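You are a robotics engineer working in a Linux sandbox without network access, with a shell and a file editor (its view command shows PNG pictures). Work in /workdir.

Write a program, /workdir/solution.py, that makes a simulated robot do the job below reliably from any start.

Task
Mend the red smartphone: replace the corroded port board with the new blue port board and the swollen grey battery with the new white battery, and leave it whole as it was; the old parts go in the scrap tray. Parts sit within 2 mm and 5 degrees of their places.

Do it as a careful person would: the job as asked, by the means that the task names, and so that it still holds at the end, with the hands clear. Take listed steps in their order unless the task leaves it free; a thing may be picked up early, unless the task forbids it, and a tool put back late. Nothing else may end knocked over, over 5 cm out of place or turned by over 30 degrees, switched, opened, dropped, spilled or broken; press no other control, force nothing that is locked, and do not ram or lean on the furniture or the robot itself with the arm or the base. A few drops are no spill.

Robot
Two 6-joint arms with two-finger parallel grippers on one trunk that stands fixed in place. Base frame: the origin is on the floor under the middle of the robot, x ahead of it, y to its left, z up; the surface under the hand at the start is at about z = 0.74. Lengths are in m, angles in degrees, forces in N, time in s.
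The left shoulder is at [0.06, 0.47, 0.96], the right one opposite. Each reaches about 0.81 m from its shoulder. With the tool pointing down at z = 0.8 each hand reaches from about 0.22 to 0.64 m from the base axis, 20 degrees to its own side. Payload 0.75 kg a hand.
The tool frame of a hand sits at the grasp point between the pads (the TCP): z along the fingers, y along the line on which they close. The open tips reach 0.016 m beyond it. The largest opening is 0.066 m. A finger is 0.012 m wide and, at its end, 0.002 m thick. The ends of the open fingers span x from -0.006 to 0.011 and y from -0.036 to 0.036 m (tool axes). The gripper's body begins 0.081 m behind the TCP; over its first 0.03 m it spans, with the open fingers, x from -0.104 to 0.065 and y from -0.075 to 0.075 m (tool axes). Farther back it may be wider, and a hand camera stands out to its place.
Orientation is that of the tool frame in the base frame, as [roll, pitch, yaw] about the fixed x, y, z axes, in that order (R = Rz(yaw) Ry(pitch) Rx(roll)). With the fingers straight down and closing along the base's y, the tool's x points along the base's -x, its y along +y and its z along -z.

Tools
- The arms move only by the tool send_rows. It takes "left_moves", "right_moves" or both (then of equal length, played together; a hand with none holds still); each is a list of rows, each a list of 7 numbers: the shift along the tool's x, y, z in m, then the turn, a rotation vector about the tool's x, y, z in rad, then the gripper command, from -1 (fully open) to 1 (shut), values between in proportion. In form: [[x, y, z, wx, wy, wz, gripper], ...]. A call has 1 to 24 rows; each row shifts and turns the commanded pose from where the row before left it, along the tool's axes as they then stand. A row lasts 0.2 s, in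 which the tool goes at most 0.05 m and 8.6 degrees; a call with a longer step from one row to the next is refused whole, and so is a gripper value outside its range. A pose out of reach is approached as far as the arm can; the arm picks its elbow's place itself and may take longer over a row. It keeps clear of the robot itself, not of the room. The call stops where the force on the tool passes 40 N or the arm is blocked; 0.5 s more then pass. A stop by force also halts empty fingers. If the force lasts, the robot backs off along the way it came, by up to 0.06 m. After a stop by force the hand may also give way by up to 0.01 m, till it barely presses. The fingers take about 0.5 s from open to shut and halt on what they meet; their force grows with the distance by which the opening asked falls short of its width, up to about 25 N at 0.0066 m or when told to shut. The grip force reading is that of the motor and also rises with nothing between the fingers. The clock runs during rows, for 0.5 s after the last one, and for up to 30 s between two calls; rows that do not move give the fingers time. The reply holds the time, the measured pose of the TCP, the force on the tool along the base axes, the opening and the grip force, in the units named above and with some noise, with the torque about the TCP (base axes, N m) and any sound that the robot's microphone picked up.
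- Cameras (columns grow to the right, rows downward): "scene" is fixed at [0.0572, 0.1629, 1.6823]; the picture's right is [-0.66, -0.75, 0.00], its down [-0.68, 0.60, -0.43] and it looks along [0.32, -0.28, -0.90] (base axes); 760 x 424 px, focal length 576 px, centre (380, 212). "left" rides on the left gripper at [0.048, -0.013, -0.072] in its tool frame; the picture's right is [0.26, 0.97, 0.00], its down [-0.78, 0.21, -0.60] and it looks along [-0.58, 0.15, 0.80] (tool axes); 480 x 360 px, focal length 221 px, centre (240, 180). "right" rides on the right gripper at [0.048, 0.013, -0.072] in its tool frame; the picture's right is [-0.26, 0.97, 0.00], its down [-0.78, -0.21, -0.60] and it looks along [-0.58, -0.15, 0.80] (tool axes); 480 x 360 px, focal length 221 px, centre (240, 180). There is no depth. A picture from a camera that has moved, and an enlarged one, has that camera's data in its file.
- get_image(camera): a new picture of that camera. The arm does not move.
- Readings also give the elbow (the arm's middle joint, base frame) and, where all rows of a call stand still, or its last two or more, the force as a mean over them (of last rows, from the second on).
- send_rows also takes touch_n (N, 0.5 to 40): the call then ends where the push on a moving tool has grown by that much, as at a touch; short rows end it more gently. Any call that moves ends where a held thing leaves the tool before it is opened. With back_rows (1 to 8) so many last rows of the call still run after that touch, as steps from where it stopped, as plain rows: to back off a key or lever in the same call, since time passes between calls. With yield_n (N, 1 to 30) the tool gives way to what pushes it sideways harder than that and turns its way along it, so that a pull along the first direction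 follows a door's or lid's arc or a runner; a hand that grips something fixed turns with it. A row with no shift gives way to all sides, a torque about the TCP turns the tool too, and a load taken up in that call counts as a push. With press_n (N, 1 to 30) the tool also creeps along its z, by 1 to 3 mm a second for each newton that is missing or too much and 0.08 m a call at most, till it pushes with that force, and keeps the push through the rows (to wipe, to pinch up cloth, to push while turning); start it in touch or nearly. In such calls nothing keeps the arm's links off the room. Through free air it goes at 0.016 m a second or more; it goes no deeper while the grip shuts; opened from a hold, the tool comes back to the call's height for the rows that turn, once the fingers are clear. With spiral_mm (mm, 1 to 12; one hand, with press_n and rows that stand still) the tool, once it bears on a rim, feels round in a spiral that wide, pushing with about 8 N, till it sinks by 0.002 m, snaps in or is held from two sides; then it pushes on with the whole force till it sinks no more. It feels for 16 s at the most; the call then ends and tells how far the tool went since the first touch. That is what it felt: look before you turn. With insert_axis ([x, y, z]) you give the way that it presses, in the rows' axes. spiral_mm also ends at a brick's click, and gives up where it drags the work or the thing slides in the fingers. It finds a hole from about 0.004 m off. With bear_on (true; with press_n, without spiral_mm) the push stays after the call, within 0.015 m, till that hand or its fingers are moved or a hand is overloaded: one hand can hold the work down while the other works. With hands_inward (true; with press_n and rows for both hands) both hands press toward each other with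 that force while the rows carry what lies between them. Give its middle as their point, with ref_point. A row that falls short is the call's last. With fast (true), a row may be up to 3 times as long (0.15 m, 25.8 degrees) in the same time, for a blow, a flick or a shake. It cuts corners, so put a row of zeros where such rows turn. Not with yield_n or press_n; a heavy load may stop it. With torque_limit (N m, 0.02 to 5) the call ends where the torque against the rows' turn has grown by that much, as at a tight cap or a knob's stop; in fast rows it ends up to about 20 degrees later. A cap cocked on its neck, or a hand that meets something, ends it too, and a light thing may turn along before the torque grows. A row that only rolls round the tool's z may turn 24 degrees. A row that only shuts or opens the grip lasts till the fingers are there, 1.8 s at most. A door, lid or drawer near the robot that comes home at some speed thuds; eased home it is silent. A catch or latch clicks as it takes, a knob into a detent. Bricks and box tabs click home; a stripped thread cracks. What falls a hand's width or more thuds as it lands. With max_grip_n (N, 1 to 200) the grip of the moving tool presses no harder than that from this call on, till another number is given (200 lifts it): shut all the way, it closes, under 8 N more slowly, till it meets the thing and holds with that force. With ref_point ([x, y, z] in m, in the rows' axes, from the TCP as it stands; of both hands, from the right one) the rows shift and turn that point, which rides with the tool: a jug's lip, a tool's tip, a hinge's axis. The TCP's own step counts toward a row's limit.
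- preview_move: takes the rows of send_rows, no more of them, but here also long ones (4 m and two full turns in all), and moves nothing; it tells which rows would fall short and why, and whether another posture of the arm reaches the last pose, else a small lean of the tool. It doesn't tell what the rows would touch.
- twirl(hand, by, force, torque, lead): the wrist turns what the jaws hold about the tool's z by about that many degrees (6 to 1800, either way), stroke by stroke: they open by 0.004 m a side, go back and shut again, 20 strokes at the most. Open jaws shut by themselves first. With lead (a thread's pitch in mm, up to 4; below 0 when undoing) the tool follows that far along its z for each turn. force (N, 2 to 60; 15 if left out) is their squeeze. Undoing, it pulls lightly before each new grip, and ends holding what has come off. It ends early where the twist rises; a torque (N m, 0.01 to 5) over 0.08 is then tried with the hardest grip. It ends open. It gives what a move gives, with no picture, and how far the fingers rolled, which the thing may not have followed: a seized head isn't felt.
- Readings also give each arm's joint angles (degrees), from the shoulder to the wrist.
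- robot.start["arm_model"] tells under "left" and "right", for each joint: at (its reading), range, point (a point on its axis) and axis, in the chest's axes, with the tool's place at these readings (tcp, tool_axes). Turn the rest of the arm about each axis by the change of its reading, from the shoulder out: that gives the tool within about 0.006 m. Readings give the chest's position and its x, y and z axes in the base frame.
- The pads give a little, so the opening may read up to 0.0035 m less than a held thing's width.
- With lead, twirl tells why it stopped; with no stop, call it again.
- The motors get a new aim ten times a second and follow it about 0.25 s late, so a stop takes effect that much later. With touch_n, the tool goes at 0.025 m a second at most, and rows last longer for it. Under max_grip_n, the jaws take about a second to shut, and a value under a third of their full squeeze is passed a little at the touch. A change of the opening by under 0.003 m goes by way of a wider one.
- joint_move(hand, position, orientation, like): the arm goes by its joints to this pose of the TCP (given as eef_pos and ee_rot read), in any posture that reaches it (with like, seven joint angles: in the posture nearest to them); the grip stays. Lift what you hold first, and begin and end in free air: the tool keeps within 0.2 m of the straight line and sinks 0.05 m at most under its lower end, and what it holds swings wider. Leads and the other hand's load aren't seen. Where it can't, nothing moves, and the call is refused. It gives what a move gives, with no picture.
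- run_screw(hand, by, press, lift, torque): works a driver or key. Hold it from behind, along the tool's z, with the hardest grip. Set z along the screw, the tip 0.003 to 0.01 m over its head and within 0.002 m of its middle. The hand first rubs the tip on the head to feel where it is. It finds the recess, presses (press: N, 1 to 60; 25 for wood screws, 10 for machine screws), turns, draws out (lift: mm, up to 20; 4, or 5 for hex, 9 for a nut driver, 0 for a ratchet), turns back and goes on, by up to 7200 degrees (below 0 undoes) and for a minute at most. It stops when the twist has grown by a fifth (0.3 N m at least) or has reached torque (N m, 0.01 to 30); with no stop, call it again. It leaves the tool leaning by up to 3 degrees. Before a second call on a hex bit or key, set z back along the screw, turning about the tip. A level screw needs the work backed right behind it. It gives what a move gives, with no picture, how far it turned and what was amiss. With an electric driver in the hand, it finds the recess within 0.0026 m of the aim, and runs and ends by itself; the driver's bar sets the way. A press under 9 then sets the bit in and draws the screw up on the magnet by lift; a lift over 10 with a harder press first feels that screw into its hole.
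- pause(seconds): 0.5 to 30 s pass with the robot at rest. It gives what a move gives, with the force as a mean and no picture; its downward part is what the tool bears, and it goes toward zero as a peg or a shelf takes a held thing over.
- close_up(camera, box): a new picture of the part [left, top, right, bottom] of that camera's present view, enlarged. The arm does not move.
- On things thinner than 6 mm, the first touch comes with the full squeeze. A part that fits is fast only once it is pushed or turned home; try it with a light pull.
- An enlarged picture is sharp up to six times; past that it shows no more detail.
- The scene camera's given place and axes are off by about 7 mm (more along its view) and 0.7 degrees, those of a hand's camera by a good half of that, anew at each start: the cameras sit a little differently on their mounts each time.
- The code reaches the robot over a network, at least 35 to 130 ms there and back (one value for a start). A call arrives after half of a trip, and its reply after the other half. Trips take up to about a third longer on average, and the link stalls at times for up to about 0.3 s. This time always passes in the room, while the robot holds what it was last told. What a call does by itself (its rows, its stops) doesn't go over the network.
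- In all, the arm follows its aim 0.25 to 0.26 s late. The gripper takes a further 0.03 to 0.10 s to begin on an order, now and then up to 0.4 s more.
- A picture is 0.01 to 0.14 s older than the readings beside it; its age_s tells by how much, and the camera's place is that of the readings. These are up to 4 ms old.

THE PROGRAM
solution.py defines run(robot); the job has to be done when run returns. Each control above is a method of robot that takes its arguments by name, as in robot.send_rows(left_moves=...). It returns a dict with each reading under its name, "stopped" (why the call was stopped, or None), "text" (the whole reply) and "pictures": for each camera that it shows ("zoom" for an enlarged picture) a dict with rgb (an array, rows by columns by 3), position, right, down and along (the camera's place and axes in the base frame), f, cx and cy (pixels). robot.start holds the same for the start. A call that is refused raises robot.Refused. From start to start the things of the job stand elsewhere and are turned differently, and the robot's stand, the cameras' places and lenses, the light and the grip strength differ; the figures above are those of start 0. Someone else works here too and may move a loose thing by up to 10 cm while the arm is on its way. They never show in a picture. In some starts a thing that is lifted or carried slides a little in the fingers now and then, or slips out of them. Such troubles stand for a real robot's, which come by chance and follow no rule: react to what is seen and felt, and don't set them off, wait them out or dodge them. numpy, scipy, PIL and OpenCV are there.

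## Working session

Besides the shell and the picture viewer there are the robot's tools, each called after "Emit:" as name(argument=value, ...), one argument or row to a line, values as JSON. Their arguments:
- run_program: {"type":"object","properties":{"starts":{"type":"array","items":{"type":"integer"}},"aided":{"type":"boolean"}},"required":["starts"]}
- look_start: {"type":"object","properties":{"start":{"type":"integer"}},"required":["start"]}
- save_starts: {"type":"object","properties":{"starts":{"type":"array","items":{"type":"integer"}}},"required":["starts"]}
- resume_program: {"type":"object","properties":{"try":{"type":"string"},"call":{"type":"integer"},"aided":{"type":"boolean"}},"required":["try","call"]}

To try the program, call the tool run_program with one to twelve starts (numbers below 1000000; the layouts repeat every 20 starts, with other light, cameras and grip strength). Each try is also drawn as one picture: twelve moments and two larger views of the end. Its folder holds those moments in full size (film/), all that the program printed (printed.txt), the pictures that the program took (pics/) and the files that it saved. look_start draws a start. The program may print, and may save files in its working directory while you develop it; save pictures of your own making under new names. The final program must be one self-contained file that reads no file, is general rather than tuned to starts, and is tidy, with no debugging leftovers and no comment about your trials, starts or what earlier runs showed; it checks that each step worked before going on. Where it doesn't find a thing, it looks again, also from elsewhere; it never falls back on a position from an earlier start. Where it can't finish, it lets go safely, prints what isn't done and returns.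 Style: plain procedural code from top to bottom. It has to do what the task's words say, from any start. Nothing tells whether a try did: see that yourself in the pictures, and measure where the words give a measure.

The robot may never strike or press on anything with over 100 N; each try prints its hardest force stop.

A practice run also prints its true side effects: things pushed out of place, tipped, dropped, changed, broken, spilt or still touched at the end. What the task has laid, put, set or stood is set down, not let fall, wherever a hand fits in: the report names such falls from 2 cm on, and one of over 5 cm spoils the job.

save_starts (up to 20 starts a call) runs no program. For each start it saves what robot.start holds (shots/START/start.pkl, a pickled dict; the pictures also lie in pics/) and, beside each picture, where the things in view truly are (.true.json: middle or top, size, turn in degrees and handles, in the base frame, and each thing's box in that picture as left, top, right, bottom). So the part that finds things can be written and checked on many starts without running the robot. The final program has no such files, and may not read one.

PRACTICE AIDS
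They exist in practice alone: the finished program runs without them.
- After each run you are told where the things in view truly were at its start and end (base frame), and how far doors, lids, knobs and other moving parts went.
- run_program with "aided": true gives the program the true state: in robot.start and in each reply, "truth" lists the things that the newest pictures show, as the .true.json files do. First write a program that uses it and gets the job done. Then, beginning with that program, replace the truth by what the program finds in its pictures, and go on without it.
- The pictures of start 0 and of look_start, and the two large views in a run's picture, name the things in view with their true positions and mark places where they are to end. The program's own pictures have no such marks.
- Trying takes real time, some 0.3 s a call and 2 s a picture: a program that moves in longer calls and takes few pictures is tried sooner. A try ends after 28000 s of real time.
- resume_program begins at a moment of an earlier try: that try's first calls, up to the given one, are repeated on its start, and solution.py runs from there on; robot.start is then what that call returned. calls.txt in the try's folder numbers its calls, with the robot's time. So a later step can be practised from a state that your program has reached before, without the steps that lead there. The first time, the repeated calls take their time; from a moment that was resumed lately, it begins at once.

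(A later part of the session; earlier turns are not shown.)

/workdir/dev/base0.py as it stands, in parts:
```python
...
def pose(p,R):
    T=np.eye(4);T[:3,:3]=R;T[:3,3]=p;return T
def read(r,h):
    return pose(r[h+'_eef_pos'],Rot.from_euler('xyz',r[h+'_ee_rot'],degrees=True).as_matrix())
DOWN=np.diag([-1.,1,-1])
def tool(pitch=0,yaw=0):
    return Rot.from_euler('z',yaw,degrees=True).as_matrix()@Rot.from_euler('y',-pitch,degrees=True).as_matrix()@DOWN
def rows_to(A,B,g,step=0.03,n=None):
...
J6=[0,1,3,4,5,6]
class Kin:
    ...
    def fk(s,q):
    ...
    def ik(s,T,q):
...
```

Emit:
run_program(
  starts=[2,7,9],
)

```text
start 2: the program ran to its end; ended at 264 s after 264 calls; force stops 0; side effects: none; picture: runs/004_start2/film.png
truly, at the start (base frame, m): new blue port board middle [0.308, -0.125, 0.756], turned -90.0 degrees; new white battery middle [0.418, -0.125, 0.757], turned -90.0 degrees; red back cover middle [0.363, 0.0, 0.776], turned -90.0 degrees; scrap tray top [0.398, 0.215, 0.752], turned -90.0 degrees; clamped phone middle [0.363, 0.0, 0.764], turned -90.0 degrees; blue work board middle [0.363, 0.0, 0.747], turned -90.0 degrees; scrap tray middle [0.398, 0.215, 0.757], turned -90.0 degrees; repair leaflet middle [0.632, -0.021, 0.873], turned -85.0 degrees
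truly, at the end (base frame, m): new blue port board middle [0.308, -0.125, 0.756], turned -90.0 degrees; new white battery middle [0.418, -0.125, 0.757], turned -90.0 degrees; red back cover middle [0.363, 0.0, 0.776], turned -90.0 degrees; scrap tray top [0.398, 0.215, 0.752], turned -90.0 degrees; clamped phone middle [0.363, 0.0, 0.764], turned -90.0 degrees; scrap tray middle [0.398, 0.215, 0.757], turned -90.0 degrees; blue work board middle [0.363, 0.0, 0.747], turned -90.0 degrees; repair leaflet middle [0.632, -0.021, 0.873], turned -85.0 degrees
146.32749581336975
2.1207308769226074
1.652174949645996

start 7: the program ran to its end; ended at 268 s after 264 calls; force stops 0; side effects: none; picture: runs/004_start7/film.png
truly, at the start (base frame, m): new blue port board middle [0.408, -0.125, 0.756], turned -90.0 degrees; new white battery middle [0.518, -0.125, 0.757], turned -90.0 degrees; red back cover middle [0.463, 0.0, 0.776], turned -90.0 degrees; scrap tray top [0.498, 0.215, 0.752], turned -90.0 degrees; clamped phone middle [0.463, 0.0, 0.764], turned -90.0 degrees; blue work board middle [0.463, 0.0, 0.747], turned -90.0 degrees; scrap tray middle [0.498, 0.215, 0.757], turned -90.0 degrees
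truly, at the end (base frame, m): new blue port board middle [0.408, -0.125, 0.756], turned -90.0 degrees; new white battery middle [0.518, -0.125, 0.757], turned -90.0 degrees; red back cover middle [0.463, 0.0, 0.776], turned -90.0 degrees; scrap tray top [0.498, 0.215, 0.752], turned -90.0 degrees; clamped phone middle [0.463, 0.0, 0.764], turned -90.0 degrees; blue work board middle [0.463, 0.0, 0.747], turned -90.0 degrees; scrap tray middle [0.498, 0.215, 0.757], turned -90.0 degrees; repair leaflet middle [0.721, 0.113, 0.873], turned -91.0 degrees
145.3063657283783
2.578369379043579
2.3840084075927734

start 9: the program ran to its end; ended at 282 s after 264 calls; force stops 0; side effects: none; picture: runs/004_start9/film.png
truly, at the start (base frame, m): new blue port board middle [0.358, -0.225, 0.756], turned -90.0 degrees; new white battery middle [0.468, -0.225, 0.757], turned -90.0 degrees; red back cover middle [0.413, -0.1, 0.776], turned -90.0 degrees; scrap tray top [0.448, 0.115, 0.752], turned -90.0 degrees; scrap tray middle [0.448, 0.115, 0.757], turned -90.0 degrees; clamped phone middle [0.413, -0.1, 0.764], turned -90.0 degrees; blue work board middle [0.413, -0.1, 0.747], turned -90.0 degrees; repair leaflet middle [0.674, -0.16, 0.873], turned -91.0 degrees
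truly, at the end (base frame, m): new blue port board middle [0.358, -0.225, 0.756], turned -90.0 degrees; new white battery middle [0.468, -0.225, 0.757], turned -90.0 degrees; red back cover middle [0.413, -0.1, 0.776], turned -90.0 degrees; scrap tray top [0.448, 0.115, 0.752], turned -90.0 degrees; clamped phone middle [0.413, -0.1, 0.764], turned -90.0 degrees; scrap tray middle [0.448, 0.115, 0.757], turned -90.0 degrees; blue work board middle [0.413, -0.1, 0.747], turned -90.0 degrees; repair leaflet middle [0.674, -0.16, 0.873], turned -91.0 degrees
153.7651846408844
2.464674711227417
1.8995399475097656
```

```bash
cd /workdir; ls runs; python3 -c "import matplotlib; print(matplotlib.__version__)"; python3 -c "import cv2,scipy; print(cv2.__version__,scipy.__version__)"; pip list 2>/dev/null | head -40
```

```text
002_start2
003_start2
004_start2
004_start7
004_start9
4.12.0 1.16.1Traceback (most recent call last):
  File "<string>", line 1, in <module>
    import matplotlib; print(matplotlib.__version__)
    ^^^^^^^^^^^^^^^^^
ModuleNotFoundError: No module named 'matplotlib'
```

```bash
cd /workdir; cat > dev/an1.py <<'EOF'
import sys; sys.path.insert(0,'dev')
from base0 import *
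for run in sys.argv[1:]:
    st,log=pickle.load(open(f'runs/{run}/log.pkl','rb'))
    for h in ('left','right'):
        K=Kin(st,h); q=K.q0
        E=[];QM=[];QC=[];D=[];TAU=[]
        for tag,C,r in log:
            qc=K.ik(C[h],q); qm=K.ik(read(r,h),qc); q=qc
            qr=np.array(r[h+'_joint angles'])[J6]
            D.append(np.degrees(qm)-qr); QM.append(np.degrees(qm)); QC.append(np.degrees(qc))
            TAU.append(K.fk(qm)[1].T@np.r_[r[h+'_ft_force'],r[h+'_torque']])
        QM=np.array(QM);QC=np.array(QC);D=np.array(D);E=QC-QM;TAU=np.array(TAU)
        tags=np.array([l[0] for l in log])
        print(run,h,'q',QC[0].round(1),'ik-read',D.mean(0).round(3),D.std(0).round(3))
        for j in range(6):
            m=tags==f'j{j}'
            if run==sys.argv[1] and h=='right': print(j,' '.join(f'{e:.2f}' for e in E[m,j]))
        m=np.where(tags=='rand')[0]
        out=[]
        for j in range(6):
            dq=QM[m,j]-QM[m-1,j]
            up=E[m,j][dq>0.15];dn=E[m,j][dq<-0.15]
            out.append(f'[{up.mean():.2f}~{up.std():.2f} {dn.mean():.2f}~{dn.std():.2f} k{np.polyfit(np.radians(E[:,j]),TAU[:,j],1)[0]:.0f}]')
        print('   ',' '.join(out))
EOF
python3 dev/an1.py 004_start2 004_start7 004_start9
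```

```text
004_start2 left q [48.7 31.2 76.1 -8.1 66.3 51.5] ik-read [-0.002 -0.011  0.02   0.004 -0.008  0.003] [0.03  0.042 0.057 0.046 0.054 0.05 ]
    [0.51~0.07 -0.01~0.10 k-40] [0.10~0.12 -1.24~0.41 k-59] [0.80~0.19 0.17~0.19 k-126] [-0.34~0.11 -0.56~0.12 k-16] [-0.20~0.21 -0.38~0.16 k-84] [0.68~0.21 0.14~0.22 k-7]
004_start2 right q [48.7 31.2 76.1 -8.1 66.3 51.5] ik-read [-0.007 -0.006 -0.013  0.002  0.026 -0.019] [0.033 0.038 0.057 0.047 0.056 0.05 ]
0 0.07 0.31 0.29 0.30 0.20 0.30 0.27 0.19 -0.10 -0.31 -0.34 -0.28 -0.31 -0.19 -0.45 -0.43 -0.19 -0.30 -0.22 -0.37 -0.39 -0.09 -0.28 -0.25 0.01 0.19 0.39 0.24 0.25 0.37 0.30 0.32
1 0.15 0.34 0.49 0.26 0.22 0.39 0.00 0.24 -0.01 -0.28 -0.54 -0.72 -1.00 -1.21 -1.47 -1.56 -1.28 -1.44 -1.41 -1.47 -1.24 -1.19 -1.22 -1.43 -1.22 -0.84 -0.60 -0.34 -0.15 0.14 0.17 0.17
2 0.23 0.42 0.74 0.63 0.60 0.88 1.00 0.81 0.62 0.40 0.09 -0.09 0.45 0.24 0.11 -0.05 0.28 0.44 0.34 0.21 -0.01 0.11 0.02 -0.13 0.20 0.37 0.66 0.70 0.51 0.68 0.74 0.85
3 0.06 0.17 -0.06 -0.05 0.33 -0.06 -0.06 -0.05 -0.44 -0.41 0.01 -0.29 -0.36 -0.34 0.02 -0.30 -0.63 -0.21 -0.22 -0.38 -0.39 -0.30 -0.32 -0.39 -0.09 -0.01 0.29 -0.21 0.01 0.02 0.10 0.17
4 -0.13 -0.07 -0.35 -0.34 -0.41 -0.50 -0.50 -0.22 -0.52 -0.54 -0.80 -0.78 -0.70 -0.55 -0.54 -0.59 -0.76 -0.79 -1.24 -0.60 -0.74 -0.66 -0.83 -0.79 -0.49 -0.41 -0.33 -0.26 -0.56 -0.51 -0.59 -0.28
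5 0.35 0.61 0.74 0.21 0.49 0.60 0.70 0.75 0.53 0.25 -0.05 -0.12 -0.38 -0.45 -0.69 -0.34 -0.54 0.03 -0.37 -0.56 -0.39 -0.74 -0.06 -0.34 -0.04 0.26 0.41 0.66 0.27 0.29 0.60 0.66
    [0.38~0.10 -0.05~0.10 k-21] [-0.07~0.12 -1.54~0.11 k-51] [1.09~0.22 0.44~0.35 k-147] [0.05~0.12 -0.26~0.16 k-10] [-0.42~0.15 -0.52~0.22 k-104] [0.51~0.14 -0.04~0.22 k-10]
004_start7 left q [48.7 31.2 76.1 -8.1 66.3 51.5] ik-read [ 0.002 -0.014  0.042 -0.    -0.017  0.006] [0.034 0.039 0.056 0.044 0.058 0.049]
    [0.54~0.12 -0.06~0.13 k-49] [0.01~0.19 -1.49~0.15 k-52] [0.86~0.24 0.16~0.26 k-103] [-0.33~0.12 -0.54~0.14 k-7] [-0.30~0.23 -0.41~0.25 k-57] [0.61~0.17 0.12~0.21 k-8]
004_start7 right q [48.7 31.2 76.1 -8.1 66.3 51.5] ik-read [ 0.006  0.018 -0.037  0.004  0.011  0.001] [0.034 0.042 0.06  0.043 0.059 0.052]
    [0.38~0.10 -0.08~0.06 k-40] [-0.02~0.16 -1.38~0.32 k-52] [1.10~0.18 0.14~0.27 k-132] [-0.06~0.13 -0.22~0.12 k-10] [-0.29~0.20 -0.45~0.18 k-97] [0.49~0.13 -0.10~0.15 k-10]
004_start9 left q [48.7 31.2 76.  -8.1 66.4 51.5] ik-read [ 0.     0.001 -0.044 -0.001  0.033 -0.01 ] [0.03  0.039 0.057 0.043 0.059 0.047]
    [0.45~0.12 0.01~0.09 k-30] [0.31~0.19 -1.18~0.21 k-56] [0.69~0.26 -0.12~0.25 k-156] [-0.22~0.14 -0.40~0.13 k-6] [-0.10~0.20 -0.17~0.24 k-96] [0.62~0.21 0.11~0.22 k-9]
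004_start9 right q [48.7 31.2 76.1 -8.1 66.4 51.5] ik-read [-0.005 -0.007 -0.015  0.004  0.021 -0.025] [0.033 0.04  0.061 0.046 0.06  0.048]
    [0.41~0.08 0.07~0.11 k-19] [-0.24~0.12 -1.71~0.13 k-50] [0.84~0.26 0.18~0.22 k-134] [0.65~0.12 0.41~0.12 k-7] [-0.37~0.17 -0.49~0.23 k-68] [0.33~0.16 -0.14~0.17 k-7]
```

```bash
cd /workdir; cat dev/base0.py > solution.py; cat >> solution.py <<'EOF'
def run(robot):
    r=robot.start
    log=[]
    K={h:Kin(r,h) for h in ('left','right')}
    C={h:read(r,h) for h in K}
    Q={h:K[h].q0.copy() for h in K}
    def go(B,tag,n=None,extra=0):
        mv={}
        n=n or max(len(rows_to(C[h],B[h],-1)) for h in K)
        for h in K:
            mv[h+'_moves']=rows_to(C[h],B[h],-1,n=n)+[[0,0,0,0,0,0,-1]]*extra
            C[h]=B[h]; Q[h]=K[h].ik(B[h],Q[h])
        r=robot.send_rows(**mv)
        log.append((tag,{h:C[h].copy() for h in K},{k:v for k,v in r.items() if k not in('pictures','truth')}))
    go({'left':pose([0.42,0.10,0.9],tool(10)),'right':pose([0.42,-0.10,0.9],tool(10))},'go')
    go(C,'still')
    for h in K:
        r=robot.joint_move(hand=h,position=list(C[h][:3,3]),orientation=list(Rot.from_matrix(C[h][:3,:3]).as_euler('xyz',degrees=True)))
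        print(r['text'])
    go(C,'still')
    for j in (0,1,2,4):
        q0={h:Q[h].copy() for h in K}
        w=[0.5,1.5,0.8,0.3,0.2,0.6][j]
        for d in np.r_[w+np.arange(20)*0.04,0.8-np.arange(20)*0.04]:
            e=np.zeros(6);e[j]=np.radians(d)
            go({h:K[h].fk(q0[h]+e)[0] for h in K},f'j{j}',n=1,extra=0)
    pickle.dump(({k:v for k,v in robot.start.items() if k!='pictures'},log),open('log.pkl','wb'))
EOF
cat > dev/an2.py <<'EOF'
import sys; sys.path.insert(0,'dev')
from base0 import *
for run in sys.argv[1:]:
    st,log=pickle.load(open(f'runs/{run}/log.pkl','rb'))
    tags=np.array([l[0] for l in log])
    for h in ('left','right'):
        K=Kin(st,h); q=K.q0
        QM=[];QC=[];P=[]
        for tag,C,r in log:
            qc=K.ik(C[h],q); qm=K.ik(read(r,h),qc); q=qc
            QM.append(np.degrees(qm)); QC.append(np.degrees(qc));P.append(r[h+'_eef_pos'])
        QM=np.array(QM);QC=np.array(QC);E=QC-QM;P=np.array(P)*1000
        print(E[:3].round(2))
        for j in (0,1,2,4):
            m=np.where(tags==f'j{j}')[0]
            J=K.fk(q)[1][:3,j]
            print(h,j,'step mm',round(np.linalg.norm(J)*0.698,2),' '.join(f'{e:.1f}' for e in (P[m]-P[m-1])@J/np.linalg.norm(J)))
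EOF
```

```text
(no output)
```

Emit:
run_program(
  starts=[9],
)

```text
start 9: the program ran to its end; ended at 143 s after 165 calls; force stops 0; side effects: none; picture: runs/005_start9/film.png
truly, at the start (base frame, m): new blue port board middle [0.358, -0.225, 0.756], turned -90.0 degrees; new white battery middle [0.468, -0.225, 0.757], turned -90.0 degrees; red back cover middle [0.413, -0.1, 0.776], turned -90.0 degrees; scrap tray top [0.448, 0.115, 0.752], turned -90.0 degrees; scrap tray middle [0.448, 0.115, 0.757], turned -90.0 degrees; clamped phone middle [0.413, -0.1, 0.764], turned -90.0 degrees; blue work board middle [0.413, -0.1, 0.747], turned -90.0 degrees; repair leaflet middle [0.674, -0.16, 0.873], turned -91.0 degrees
truly, at the end (base frame, m): new blue port board middle [0.358, -0.225, 0.756], turned -90.0 degrees; new white battery middle [0.468, -0.225, 0.757], turned -90.0 degrees; red back cover middle [0.413, -0.1, 0.776], turned -90.0 degrees; scrap tray top [0.448, 0.115, 0.752], turned -90.0 degrees; clamped phone middle [0.413, -0.1, 0.764], turned -90.0 degrees; scrap tray middle [0.448, 0.115, 0.757], turned -90.0 degrees; blue work board middle [0.413, -0.1, 0.747], turned -90.0 degrees; repair leaflet middle [0.674, -0.16, 0.873], turned -91.0 degrees
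clock: 4.7
left_eef_pos: [0.417, 0.0996, 0.8904]
left_ee_rot: [179.4, 9.2, 179.7]
left_ft_force: [3.3, -4.7, 1.0]
left_torque: [-0.01, 0.08, 0.02]
left_width: 0.066
left_gripper_force: 0.0
left_joint angles: [48.9, 32.1, 0.0, 76.4, -7.9, 66.0, 51.5]
left_elbow: [0.1979, 0.3125, 1.1817]
right_eef_pos: [0.4178, -0.1036, 0.8988]
right_ee_rot: [-179.2, 9.8, -179.9]
right_ft_force: [-5.4, -6.9, -0.3]
right_torque: [-0.09, 0.14, 0.04]
right_width: 0.0663
right_gripper_force: 0.2
right_joint angles: [48.7, 30.9, 0.0, 76.8, -8.6, 66.6, 51.7]
right_elbow: [0.1933, -0.3174, 1.1869]
chest position: [-0.0001, -0.0, 0.9598]
chest axes: [[1.0, 0.0, 0.0], [0.0, 1.0, 0.0], [0.0, 0.0, 1.0]]
clock: 5.5
left_eef_pos: [0.417, 0.1004, 0.8903]
left_ee_rot: [179.2, 9.2, 179.6]
left_ft_force: [1.6, -3.2, 1.2]
left_torque: [-0.11, -0.02, 0.03]
left_width: 0.066
left_gripper_force: 0.0
left_joint angles: [48.9, 32.1, 0.0, 76.4, -8.1, 66.2, 51.5]
left_elbow: [0.1979, 0.3125, 1.1817]
right_eef_pos: [0.4178, -0.1019, 0.8937]
right_ee_rot: [-179.4, 9.6, 180.0]
right_ft_force: [-1.5, -2.3, 2.1]
right_torque: [-0.04, -0.01, -0.01]
right_width: 0.0663
right_gripper_force: 0.1
right_joint angles: [48.8, 31.5, 0.0, 76.8, -8.3, 66.1, 51.7]
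right_elbow: [0.1959, -0.3141, 1.1845]
chest position: [-0.0001, -0.0, 0.9598]
chest axes: [[1.0, 0.0, 0.0], [0.0, 1.0, 0.0], [0.0, 0.0, 1.0]]
```

```bash
cd /workdir; python3 dev/an2.py 005_start9
```

```text
[[-0.24 -0.93  0.53 -0.5  -0.29 -0.08]
 [-0.25 -0.87  0.4  -0.42 -0.15 -0.04]
 [-0.18 -0.86 -0.38 -0.09  0.14  0.09]]
left 0 step mm 0.36 -0.1 0.4 0.1 0.0 0.2 0.0 1.6 0.1 0.4 1.0 0.2 0.0 1.5 0.1 0.5 0.1 1.1 0.1 0.7 1.1 0.1 -0.1 -0.2 -0.1 -0.1 -1.8 -0.3 0.0 -0.1 -0.8 0.0 -0.1 -1.1 -0.6 -1.0 -0.1 -1.6 -0.1 -0.1 -0.1
left 1 step mm 0.36 10.8 -0.0 1.1 -0.0 0.3 0.1 -0.2 -0.0 0.1 0.1 0.3 0.2 0.1 2.1 -0.1 -0.0 0.1 0.7 0.1 1.2 -0.3 -0.1 -0.2 -0.2 -0.3 -0.3 -0.0 -1.0 -1.6 -0.6 -0.1 -0.2 -0.2 -0.9 -0.1 -0.3 -0.2 -0.4 -0.3 -0.2
left 2 step mm 0.29 2.6 -0.0 0.3 0.1 0.0 1.2 -0.0 0.4 1.2 -0.1 -0.2 -0.1 -0.4 -0.0 0.1 0.9 -0.0 -0.1 0.0 -0.1 -1.3 -0.4 -0.2 -0.3 -0.2 -0.1 -0.1 -0.3 -0.3 -1.7 -0.2 -1.5 -0.1 -0.2 -0.1 -0.1 0.2 0.1 -0.2 -0.8
left 4 step mm 0.14 -0.4 -0.1 -0.1 0.0 -0.1 -0.1 -0.0 -0.1 0.9 0.1 -0.1 -0.2 -0.3 0.3 0.1 -0.2 0.1 0.5 -0.0 0.0 -0.0 0.2 -0.1 -0.0 -0.1 -0.0 0.5 -0.1 -1.3 -0.3 0.0 -0.0 -0.0 -0.1 -0.1 -0.1 -1.0 0.0 0.0 -0.1
[[-0.05  0.4  -0.89  0.31 -0.32 -0.14]
 [-0.07  0.27 -0.69  0.39 -0.34 -0.19]
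 [-0.09 -0.41 -0.68  0.11  0.07 -0.27]]
right 0 step mm 0.36 1.4 0.5 0.5 1.2 1.1 0.0 0.1 0.0 1.1 0.3 0.8 0.2 0.1 1.4 0.1 0.4 0.5 0.0 0.1 1.6 0.1 -0.3 -0.1 -0.4 -1.7 -0.3 0.0 -0.4 -0.5 -0.6 -0.7 -0.2 -0.4 -0.5 -0.4 -0.1 -1.3 -0.1 -0.3 -0.1
right 1 step mm 0.36 7.8 0.3 0.1 1.1 0.1 2.4 0.1 0.0 0.5 0.0 0.1 0.1 0.1 0.2 0.1 3.8 -0.1 0.0 -0.0 0.0 -0.1 -0.2 -0.2 -0.1 -0.3 -0.2 -1.3 -0.3 -0.2 -2.2 -0.1 -0.1 -0.2 -0.0 -0.1 -0.2 -0.8 -0.2 -0.1 -0.2
right 2 step mm 0.29 3.8 -0.0 0.0 -0.1 -0.1 -0.1 1.6 -0.1 -0.1 -0.1 -0.1 0.0 -0.2 0.1 1.3 -0.3 0.5 -0.0 0.1 -0.0 -0.9 -0.4 -1.2 -0.4 -0.6 -0.1 -0.2 0.2 -0.1 -0.2 -0.5 -0.6 -0.1 -0.4 -0.4 -0.2 -1.3 -0.2 0.1 -1.6
right 4 step mm 0.14 -0.1 1.3 0.2 -0.2 -0.1 0.0 -0.1 -0.0 0.0 0.1 0.0 -0.5 0.8 -0.0 0.1 0.1 -0.1 0.1 0.8 0.1 0.1 -0.0 0.0 -0.7 -0.0 0.0 0.0 -0.0 0.0 -0.2 -0.2 -0.3 -0.1 -0.0 -0.3 -0.1 -0.1 -0.2 -0.9 -0.1
```

```bash
cd /workdir; cat dev/base0.py > solution.py; cat >> solution.py <<'EOF'
def run(robot):
    r=robot.start
    log=[]
    C={h:read(r,h) for h in ('left','right')}
    last=[r]
    def go(h,B,g=-1):
        rows=rows_to(C[h],B,g)+[[0,0,0,0,0,0,g]]*3
        last[0]=robot.send_rows(**{h+'_moves':rows}); C[h]=B
    def shot(h,box=None):
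        p=(robot.get_image(camera=h)['pictures'][h] if box is None else robot.close_up(camera=h,box=box)['pictures']['zoom'])
        return p
    def views(h,tag,boxes=True):
        ps=[shot(h)]
        if boxes:
            for b in ([0,0,240,180],[240,0,480,180],[120,0,360,180],[120,100,360,280]): ps.append(shot(h,b))
        log.append(dict(tag=tag,hand=h,pics=ps,read={k:v for k,v in last[0].items() if k not in('pictures','truth')}))
    go('left',pose([0.3,0.3,1.0],DOWN))
    for p,pi,yw in [([0.30,-0.05,1.0],0,0),([0.30,0,0.9],0,0),([0.30,0,0.84],0,0),([0.363,0,0.84],10,0),([0.28,-0.12,0.82],0,0),([0.38,-0.12,0.82],0,0),([0.33,-0.24,0.85],0,0),([0.33,-0.08,0.84],15,70),([0.33,0.03,0.85],15,30)]:
        go('right',pose(p,tool(pi,yw))); views('right','w')
    go('right',pose([0.3,-0.24,0.84],DOWN))
    for g in (-1,-0.8,-0.6,-0.3,0,0.5):
        go('right',C['right'],g)
        ps=[shot('right')]
        for b in ([140,125,220,185],[260,95,340,155],[180,110,260,170],[220,105,300,165]): ps.append(shot('right',b))
        log.append(dict(tag='f',hand='right',pics=ps,read={k:v for k,v in last[0].items() if k not in('pictures','truth')}))
    go('right',pose([0.3,-0.3,1.0],DOWN))
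    for p,pi,yw in [([0.30,0.1,1.0],0,0),([0.30,0,0.86],0,0),([0.28,0.11,0.82],0,0),([0.35,0.2,0.86],0,0),([0.363,0.07,0.83],25,-80)]:
        go('left',pose(p,tool(pi,yw))); views('left','w')
    pickle.dump(log,open('log.pkl','wb'))
EOF
```

```text
(no output)
```

Emit:
run_program(
  starts=[2],
)

```text
start 2: the program ran to its end; ended at 59 s after 123 calls; force stops 0; side effects: none; picture: runs/006_start2/film.png
truly, at the start (base frame, m): new blue port board middle [0.308, -0.125, 0.756], turned -90.0 degrees; new white battery middle [0.418, -0.125, 0.757], turned -90.0 degrees; red back cover middle [0.363, 0.0, 0.776], turned -90.0 degrees; scrap tray top [0.398, 0.215, 0.752], turned -90.0 degrees; clamped phone middle [0.363, 0.0, 0.764], turned -90.0 degrees; blue work board middle [0.363, 0.0, 0.747], turned -90.0 degrees; scrap tray middle [0.398, 0.215, 0.757], turned -90.0 degrees; repair leaflet middle [0.632, -0.021, 0.873], turned -85.0 degrees
truly, at the end (base frame, m): new blue port board middle [0.308, -0.125, 0.756], turned -90.0 degrees; new white battery middle [0.418, -0.125, 0.757], turned -90.0 degrees; red back cover middle [0.363, 0.0, 0.776], turned -90.0 degrees; clamped phone middle [0.363, 0.0, 0.764], turned -90.0 degrees; blue work board middle [0.363, 0.0, 0.747], turned -90.0 degrees; scrap tray middle [0.398, 0.215, 0.757], turned -90.0 degrees; repair leaflet middle [0.632, -0.021, 0.873], turned -85.0 degrees
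```

```bash
cd /workdir; cat > dev/show.py <<'EOF'
import numpy as np
from PIL import Image
def grid(ims,out,cols=3,scale=1.0):
    ims=[Image.fromarray(np.ascontiguousarray(i)) for i in ims]
    if scale!=1: ims=[i.resize((int(i.width*scale),int(i.height*scale)),Image.LANCZOS) for i in ims]
    w=max(i.width for i in ims);h=max(i.height for i in ims)
    W=Image.new('RGB',(w*cols,h*((len(ims)+cols-1)//cols)))
    for j,i in enumerate(ims): W.paste(i,((j%cols)*w,(j//cols)*h))
    W.save(out)
EOF
python3 -c "
import sys,pickle;sys.path.insert(0,'dev')
from show import *
L=pickle.load(open('runs/006_start2/log.pkl','rb'))
grid([L[0]['pics'][0]['rgb'],L[2]['pics'][3]['rgb'],L[7]['pics'][3]['rgb'],L[4]['pics'][3]['rgb'],L[5]['pics'][3]['rgb'],L[19]['pics'][3]['rgb'],L[9]['pics'][1]['rgb'],L[9]['pics'][2]['rgb'],L[17]['pics'][3]['rgb']],'pics/a.png')
print([(k,v) for k,v in L[9]['pics'][1].items() if k!='rgb'],[(k,v) for k,v in L[9]['pics'][0].items() if k!='rgb'])
"
```

```text
[('position', array([ 0.2529, -0.2256,  0.9093])), ('right', array([ 0.2544,  0.9671, -0.0029])), ('down', array([ 0.7784, -0.203 ,  0.5941])), ('along', array([ 0.574 , -0.1533, -0.8044])), ('f', 1327.1), ('cx', 600.0), ('cy', 330.0), ('age_s', 0.074)] [('position', array([ 0.2529, -0.2256,  0.9093])), ('right', array([ 0.2544,  0.9671, -0.0029])), ('down', array([ 0.7784, -0.203 ,  0.5941])), ('along', array([ 0.574 , -0.1533, -0.8044])), ('f', 221.2), ('cx', 240.0), ('cy', 180.0), ('age_s', 0.094)]
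```

View /workdir/pics/a.png

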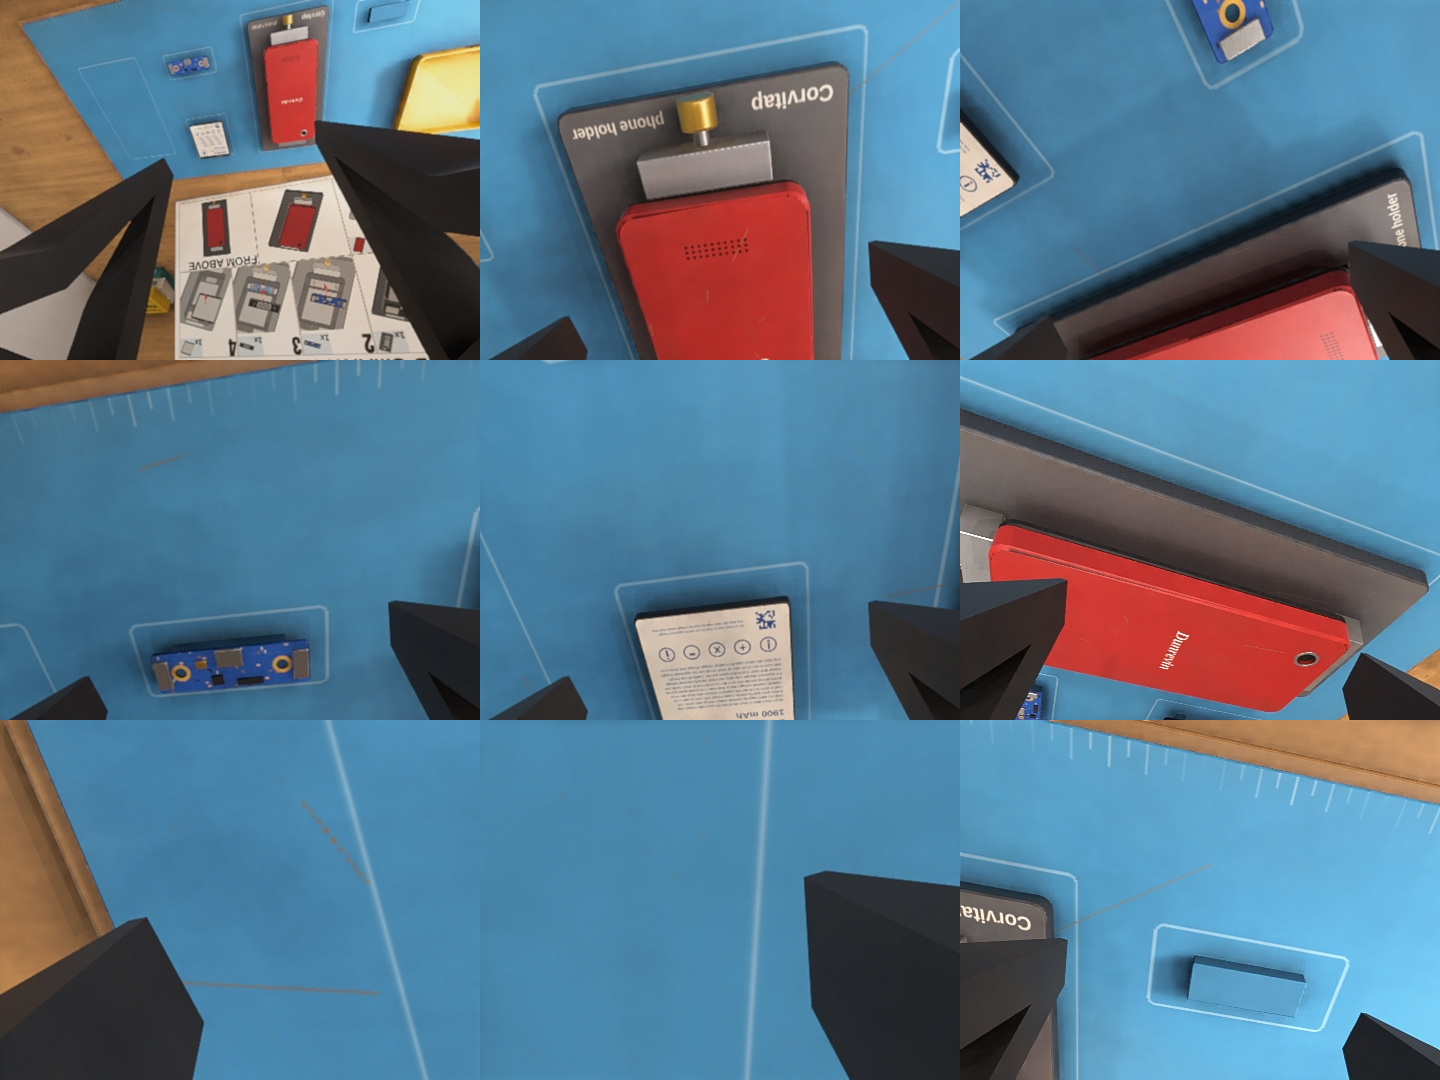

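```bash
cd /workdir; cat > dev/ortho.py <<'EOF'
import numpy as np, cv2
def ortho(rgb,T,f,cx,cy,z,xr,yr,s,gridstep=None):
    """T camera->work (mm). picture: +x up, +y left"""
    X,Y=np.meshgrid(np.arange(xr[1],xr[0],-1/s),np.arange(yr[1],yr[0],-1/s),indexing='ij')
    P=(np.stack([X,Y,np.full_like(X,z)],-1)-T[:3,3])@T[:3,:3]
    u=f*P[...,0]/P[...,2]+cx-.5; v=f*P[...,1]/P[...,2]+cy-.5
    o=cv2.remap(rgb,u.astype('f4'),v.astype('f4'),cv2.INTER_CUBIC)
    if gridstep:
        for x in np.arange(np.ceil(xr[0]/gridstep)*gridstep,xr[1],gridstep):
            r=int(round((xr[1]-x)*s)); o[r:r+1,::4]=(255,255,0); cv2.putText(o,f'{x:g}',(0,r-2),0,0.4,(255,255,0),1)
        for y in np.arange(np.ceil(yr[0]/gridstep)*gridstep,yr[1],gridstep):
            c=int(round((yr[1]-y)*s)); o[::4,c:c+1]=(255,255,0); cv2.putText(o,f'{y:g}',(c+2,10),0,0.4,(255,255,0),1)
    return o
EOF
python3 -c "
import sys,pickle;sys.path.insert(0,'dev')
from show import *;from ortho import *
p=pickle.load(open('shots/9/start.pkl','rb'))['pictures']['scene']
T=np.eye(4);T[:3,:3]=np.c_[p['right'],p['down'],p['along']];T[:3,3]=(p['position']-[0.413,-0.1,0.748])*1000
grid([ortho(p['rgb'],T,p['f'],p['cx'],p['cy'],0,(-160,160),(-350,350),2,50)],'pics/a.png',1)
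"
```

```text
(no output)
```

View /workdir/pics/a.png

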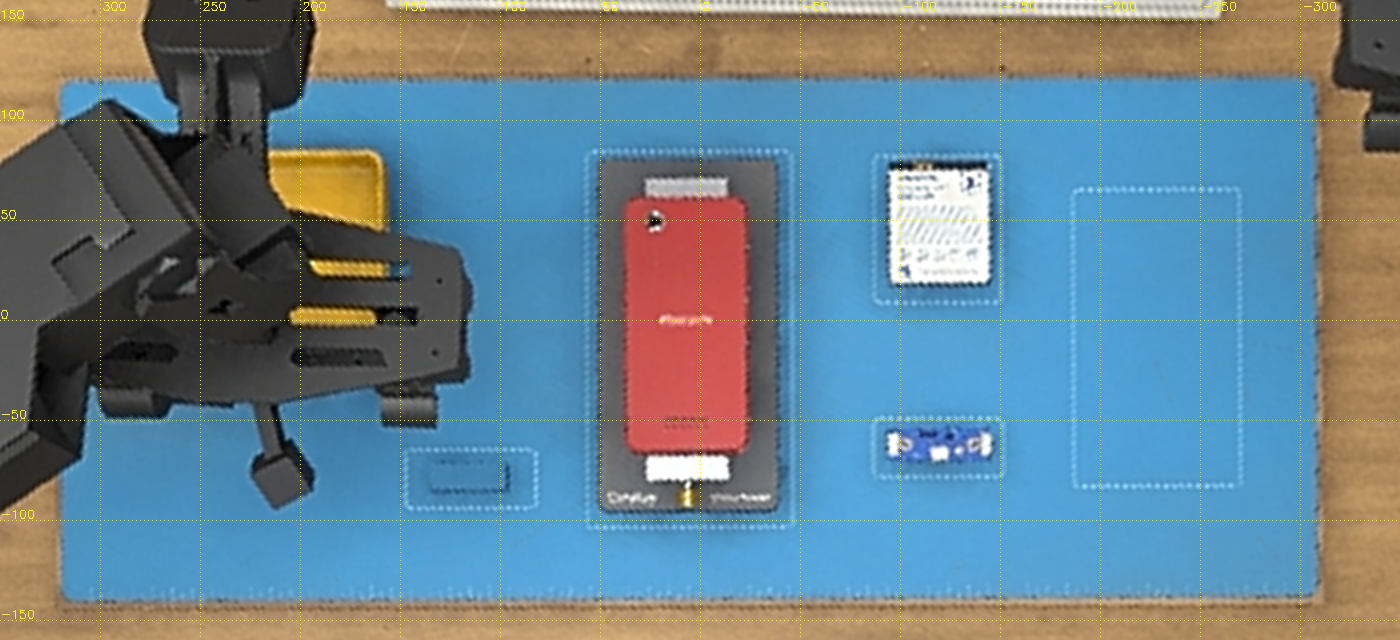

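```bash
cd /workdir; cat > dev/v0.py <<'EOF'
import numpy as np, cv2, pickle
from scipy.spatial.transform import Rotation as Rot
from scipy.ndimage import gaussian_filter1d
np.set_printoptions(precision=3,suppress=True,linewidth=170)
def pose(p=(0,0,0),R=np.eye(3)):
    T=np.eye(4);T[:3,:3]=R;T[:3,3]=p;return T
inv=np.linalg.inv
def twist(v): return pose(v[:3],Rot.from_rotvec(v[3:]).as_matrix())
def untwist(T): return np.r_[T[:3,3],Rot.from_matrix(T[:3,:3]).as_rotvec()]
def app(T,P): return np.asarray(P)@T[:3,:3].T+T[:3,3]
def cam_of(p):
    return pose(np.array(p['position'])*1000,Rot.from_matrix(np.c_[p['right'],p['down'],p['along']]).as_matrix())
def project(p,X):
    return X[...,:2]/np.maximum(X[...,2:],1e-3)*p['f']+[p['cx']-.5,p['cy']-.5]
def ray(p,uv):
    uv=np.asarray(uv,float)
    return np.concatenate([(uv-[p['cx']-.5,p['cy']-.5])/p['f'],np.ones(uv.shape[:-1]+(1,))],-1)
def seg(a,b,step):
    a=np.array(a,float);b=np.array(b,float);L=np.linalg.norm(b-a);n=max(1,int(round(L/step)))
    return a+(np.arange(n)[:,None]+.5)/n*(b-a),np.tile((b-a)/L,(n,1))
def profiles(p,X,Tn,half,along=2):
    uv=project(p,X); t=project(p,X+0.05*Tn)-uv; t/=np.linalg.norm(t,axis=1,keepdims=True)+1e-12
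    n=np.c_[t[:,1],-t[:,0]]
    s=np.arange(-half,half+1)
    g=uv[:,None,None]+n[:,None,None]*s[None,:,None,None]+t[:,None,None]*np.arange(-along,along+1)[None,None,:,None]
    g=g.reshape(len(X),-1,2).astype('f4')
    if 'img' not in p: p['img']=p['rgb'].astype('f4')
    pr=cv2.remap(p['img'],g[...,0],g[...,1],cv2.INTER_LINEAR,borderMode=cv2.BORDER_REPLICATE).reshape(len(X),len(s),-1,3).mean(2)
    return uv,t,n,pr
def peaks(resp,half,reach,floor):
    s=np.arange(-half,half+1)
    ispk=np.zeros(resp.shape,bool); ispk[:,1:-1]=(resp[:,1:-1]>=resp[:,:-2])&(resp[:,1:-1]>resp[:,2:])
    sc=np.where(ispk&(np.abs(s)<=reach)&(resp>floor),resp*np.exp(-.5*(s/(0.7*reach))**2),0)
    k=np.clip(sc.argmax(1),1,len(s)-2);i=np.arange(len(k))
    a,b,c=resp[i,k-1],resp[i,k],resp[i,k+1]
    return s[k]+0.5*(a-c)/np.minimum(a-2*b+c,-1e-9), sc.max(1)>0
def planes(p,uv,t,n,off):
    q=uv+n*off[:,None]
    m=np.cross(ray(p,q),ray(p,q+t)); return m/np.linalg.norm(m,axis=1,keepdims=True)
def inview(p,X,b=4):
    uv=project(p,X);h,w=p['rgb'].shape[:2]
    return (X[:,2]>20)&(uv[:,0]>b)&(uv[:,0]<w-b)&(uv[:,1]>b)&(uv[:,1]<h-b)
def matblue(c):
    return (c[...,2]>1.25*c[...,0])&(c[...,1]>1.1*c[...,0])&(c[...,1]>0.62*c[...,2])&(c[...,2]>45)
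def find_lines(p,X,Tn,reach):
    idx=np.where(inview(p,X))[0]
    if len(idx)==0: return idx,np.zeros((0,3))
    X=X[idx];Tn=Tn[idx]
    w=int(max(2,round(1.0*p['f']/np.median(X[:,2]))))
    half=int(reach)+2*w+2
    uv,t,n,pr=profiles(p,X,Tn,half)
    g=gaussian_filter1d(pr,max(0.6,w/4),axis=1)
    l=g[...,0]*.6+g[...,1]*.4
    a=np.roll(l,w,1);b=np.roll(l,-w,1)
    ok=matblue(np.roll(g,w+1,1))&matblue(np.roll(g,-w-1,1))&(np.abs(a-b)<1.2*(l-(a+b)/2))
    resp=(l-(a+b)/2)/(a+b+20)*2
    off,good=peaks(np.where(ok|np.roll(ok,1,1)|np.roll(ok,-1,1),resp,0),half,reach,0.04)
    return idx[good],planes(p,uv,t,n,off)[good]
def solve_pose(T,obs,prior,sig,iters=4,c=2.5):
    """T object->camera; obs list of (X obj, m, sigma)"""
    X=np.vstack([o[0] for o in obs]);m=np.vstack([o[1] for o in obs]);s=np.concatenate([o[2] for o in obs])
    for it in range(iters):
        Y=app(T,X);r=(Y*m).sum(1)/s
        J=np.c_[m,np.cross(Y,m)]/s[:,None]
        w=1/(1+(r/c)**2)
        H=J.T@(J*w[:,None])+np.diag(1/sig**2)
        T=twist(-np.linalg.solve(H,J.T@(w*r)+untwist(T@inv(prior))/sig**2))@T
    return T,H,(app(T,X)*m).sum(1)
EOF
cat > dev/ba1.py <<'EOF'
import sys; sys.path.insert(0,'dev')
from v0 import *; from show import *
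from scipy.optimize import least_squares
RE=np.array([[0,0,94,52],[55,-125,37,31.5],[-55,-125,15,32.5],[-70,110,15,33],[0,-235,75,42]],float)
def lines(RE,step=3):
    P=[];T=[];ID=[]
    for k,(x,y,a,b) in enumerate(RE):
        c=4
        for e,(A,B) in enumerate([((x+a,y-b+c),(x+a,y+b-c)),((x-a,y-b+c),(x-a,y+b-c)),((x-a+c,y+b),(x+a-c,y+b)),((x-a+c,y-b),(x+a-c,y-b))]):
            p,t=seg((*A,0),(*B,0),step);P.append(p);T.append(t);ID+=[4*k+e]*len(p)
    return np.vstack(P),np.vstack(T),np.array(ID)
P,TN,ID=lines(RE)
SIG=np.array([15,15,15,.1,.1,.1])
def track(pics,T,reaches):
    T0=T
    for reach in reaches:
        obs=[];ids=[]
        for k,p in enumerate(pics):
            X=app(T,P);idx,m=find_lines(p,X,TN@T[:3,:3].T,max(2,reach*p['f']/221))
            obs.append((P[idx],m,X[idx,2]*np.hypot(0.2/p['f'],reach/221/8)));ids.append(idx)
        if sum(len(i) for i in ids)<10: return T,0,obs,ids
        T,H,r=solve_pose(T,obs,T0,SIG)
    z=app(T,np.vstack([o[0] for o in obs]))[:,2]
    return T,(np.abs(r)/z*221<0.7).sum(),obs,ids
def search(p,T):
    im=cv2.GaussianBlur(p['rgb'].astype('f4'),(0,0),0.7);l=im[...,0]*.6+im[...,1]*.4
    th=(l-cv2.morphologyEx(l,cv2.MORPH_OPEN,np.ones((5,5))))/(l+10)
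    bl=cv2.erode(matblue(cv2.medianBlur(p['rgb'],7).astype('f4')).astype('u1'),np.ones((3,3)))
    D=cv2.distanceTransform((~((th>0.05)&(bl>0))).astype('u1'),cv2.DIST_L2,3)
    S=np.pad(np.exp(-.5*(D/3)**2),1)
    G=np.radians(np.stack(np.meshgrid(np.arange(-9,9.1),np.arange(-9,9.1),np.arange(-6,6.1,2)),-1).reshape(-1,3))
    R=Rot.from_rotvec(G).as_matrix();X=app(T,P[::2])
    uv=np.round(project(p,np.einsum('nij,kj->nki',R,X))).astype(int)+1
    sc=S[np.clip(uv[...,1],0,S.shape[0]-1),np.clip(uv[...,0],0,S.shape[1]-1)].sum(1)
    best=(None,-1)
    for i in range(6):
        k=sc.argmax();sc[np.linalg.norm(G-G[k],axis=1)<0.045]=0
        res=track([p],pose(R=R[k])@T,[10,6,4,2])
        if res[1]>best[1]:best=res
    return best
if __name__=='__main__':
    L=[v for v in pickle.load(open('runs/006_start2/log.pkl','rb')) if v['tag']=='w']
    W=pose([363,0,748]);ims=[];data=[]
    for v in L:
        p=v['pics'][0];Tr=inv(cam_of(p))@W
        T,n,obs,ids=search(p,Tr)
        T,n2,obs,ids=track(v['pics'],T,[2,1.5,1])
        E=W@inv(T); Cm=cam_of(p)
        print(v['hand'],Cm[:3,3],n,n2,'true-read',E[:3,3]-Cm[:3,3],np.degrees(Rot.from_matrix(E[:3,:3]@Cm[:3,:3].T).as_rotvec()))
        im=p['rgb'].copy()
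        for u in project(p,app(T,P)): cv2.circle(im,tuple(np.clip(np.round(u),-999,999).astype(int).tolist()),0,(255,0,255),-1)
        ims.append(im);data.append((T,obs,ids))
    grid(ims,'pics/a.png',4,0.8)
    pickle.dump(data,open('dev/ba1.pkl','wb'))
EOF
time python3 dev/ba1.py
```

```text
right [ 253.3  -39.1 1071.7] 384 1254 true-read [-3.566  0.893 -7.785] [-2.323 -3.534  4.73 ]
right [256.    9.8 971. ] 367 945 true-read [-3.876  0.103 -7.259] [-2.08  -3.431  5.448]
right [257.   13.1 917.6] 240 669 true-read [-4.032 -0.243 -7.774] [-2.075 -3.508  6.012]
right [302.2  12.4 902.3] 172 500 true-read [-3.165  0.454 -6.102] [-2.67  -3.372  5.792]
right [ 232.3 -106.1  886.9] 238 553 true-read [-3.433 -0.187 -7.709] [-2.27  -2.703  7.074]
right [ 331.1 -108.4  894.6] 150 450 true-read [-2.91   1.195 -7.663] [-3.096 -2.365  6.641]
right [ 283.4 -225.5  920.8] 180 504 true-read [-1.626 -1.696 -4.263] [-2.518 -1.611  7.197]
right [ 297.3 -139.9  898.4] 168 516 true-read [ 3.155  2.355 -5.491] [-2.597 -3.437  6.895]
right [268.5   6.6 908. ] 157 396 true-read [-1.094  0.373 -5.14 ] [-2.549 -3.905  5.879]
left [ 250.8   88.4 1072.6] 299 820 true-read [-3.836 -7.044  1.838] [-1.497 -3.129 -4.08 ]
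left [253.3 -11.9 933.2] 223 691 true-read [-6.896 -8.005  1.211] [-1.88  -3.143 -4.475]
left [231.7  93.8 890. ] 150 444 true-read [-12.129  -9.736  -3.408] [-0.864 -5.389 -4.465]
left [299.9 182.4 930.1] 29 65 true-read [-2.247 -5.397 -9.219] [-2.229 -3.048 -5.163]
left [336.  141.  876.8] 239 652 true-read [-3.926 -7.014  1.809] [-0.335 -4.838 -4.007]
real	0m3.080s
user	0m2.927s
sys	0m0.289s
```

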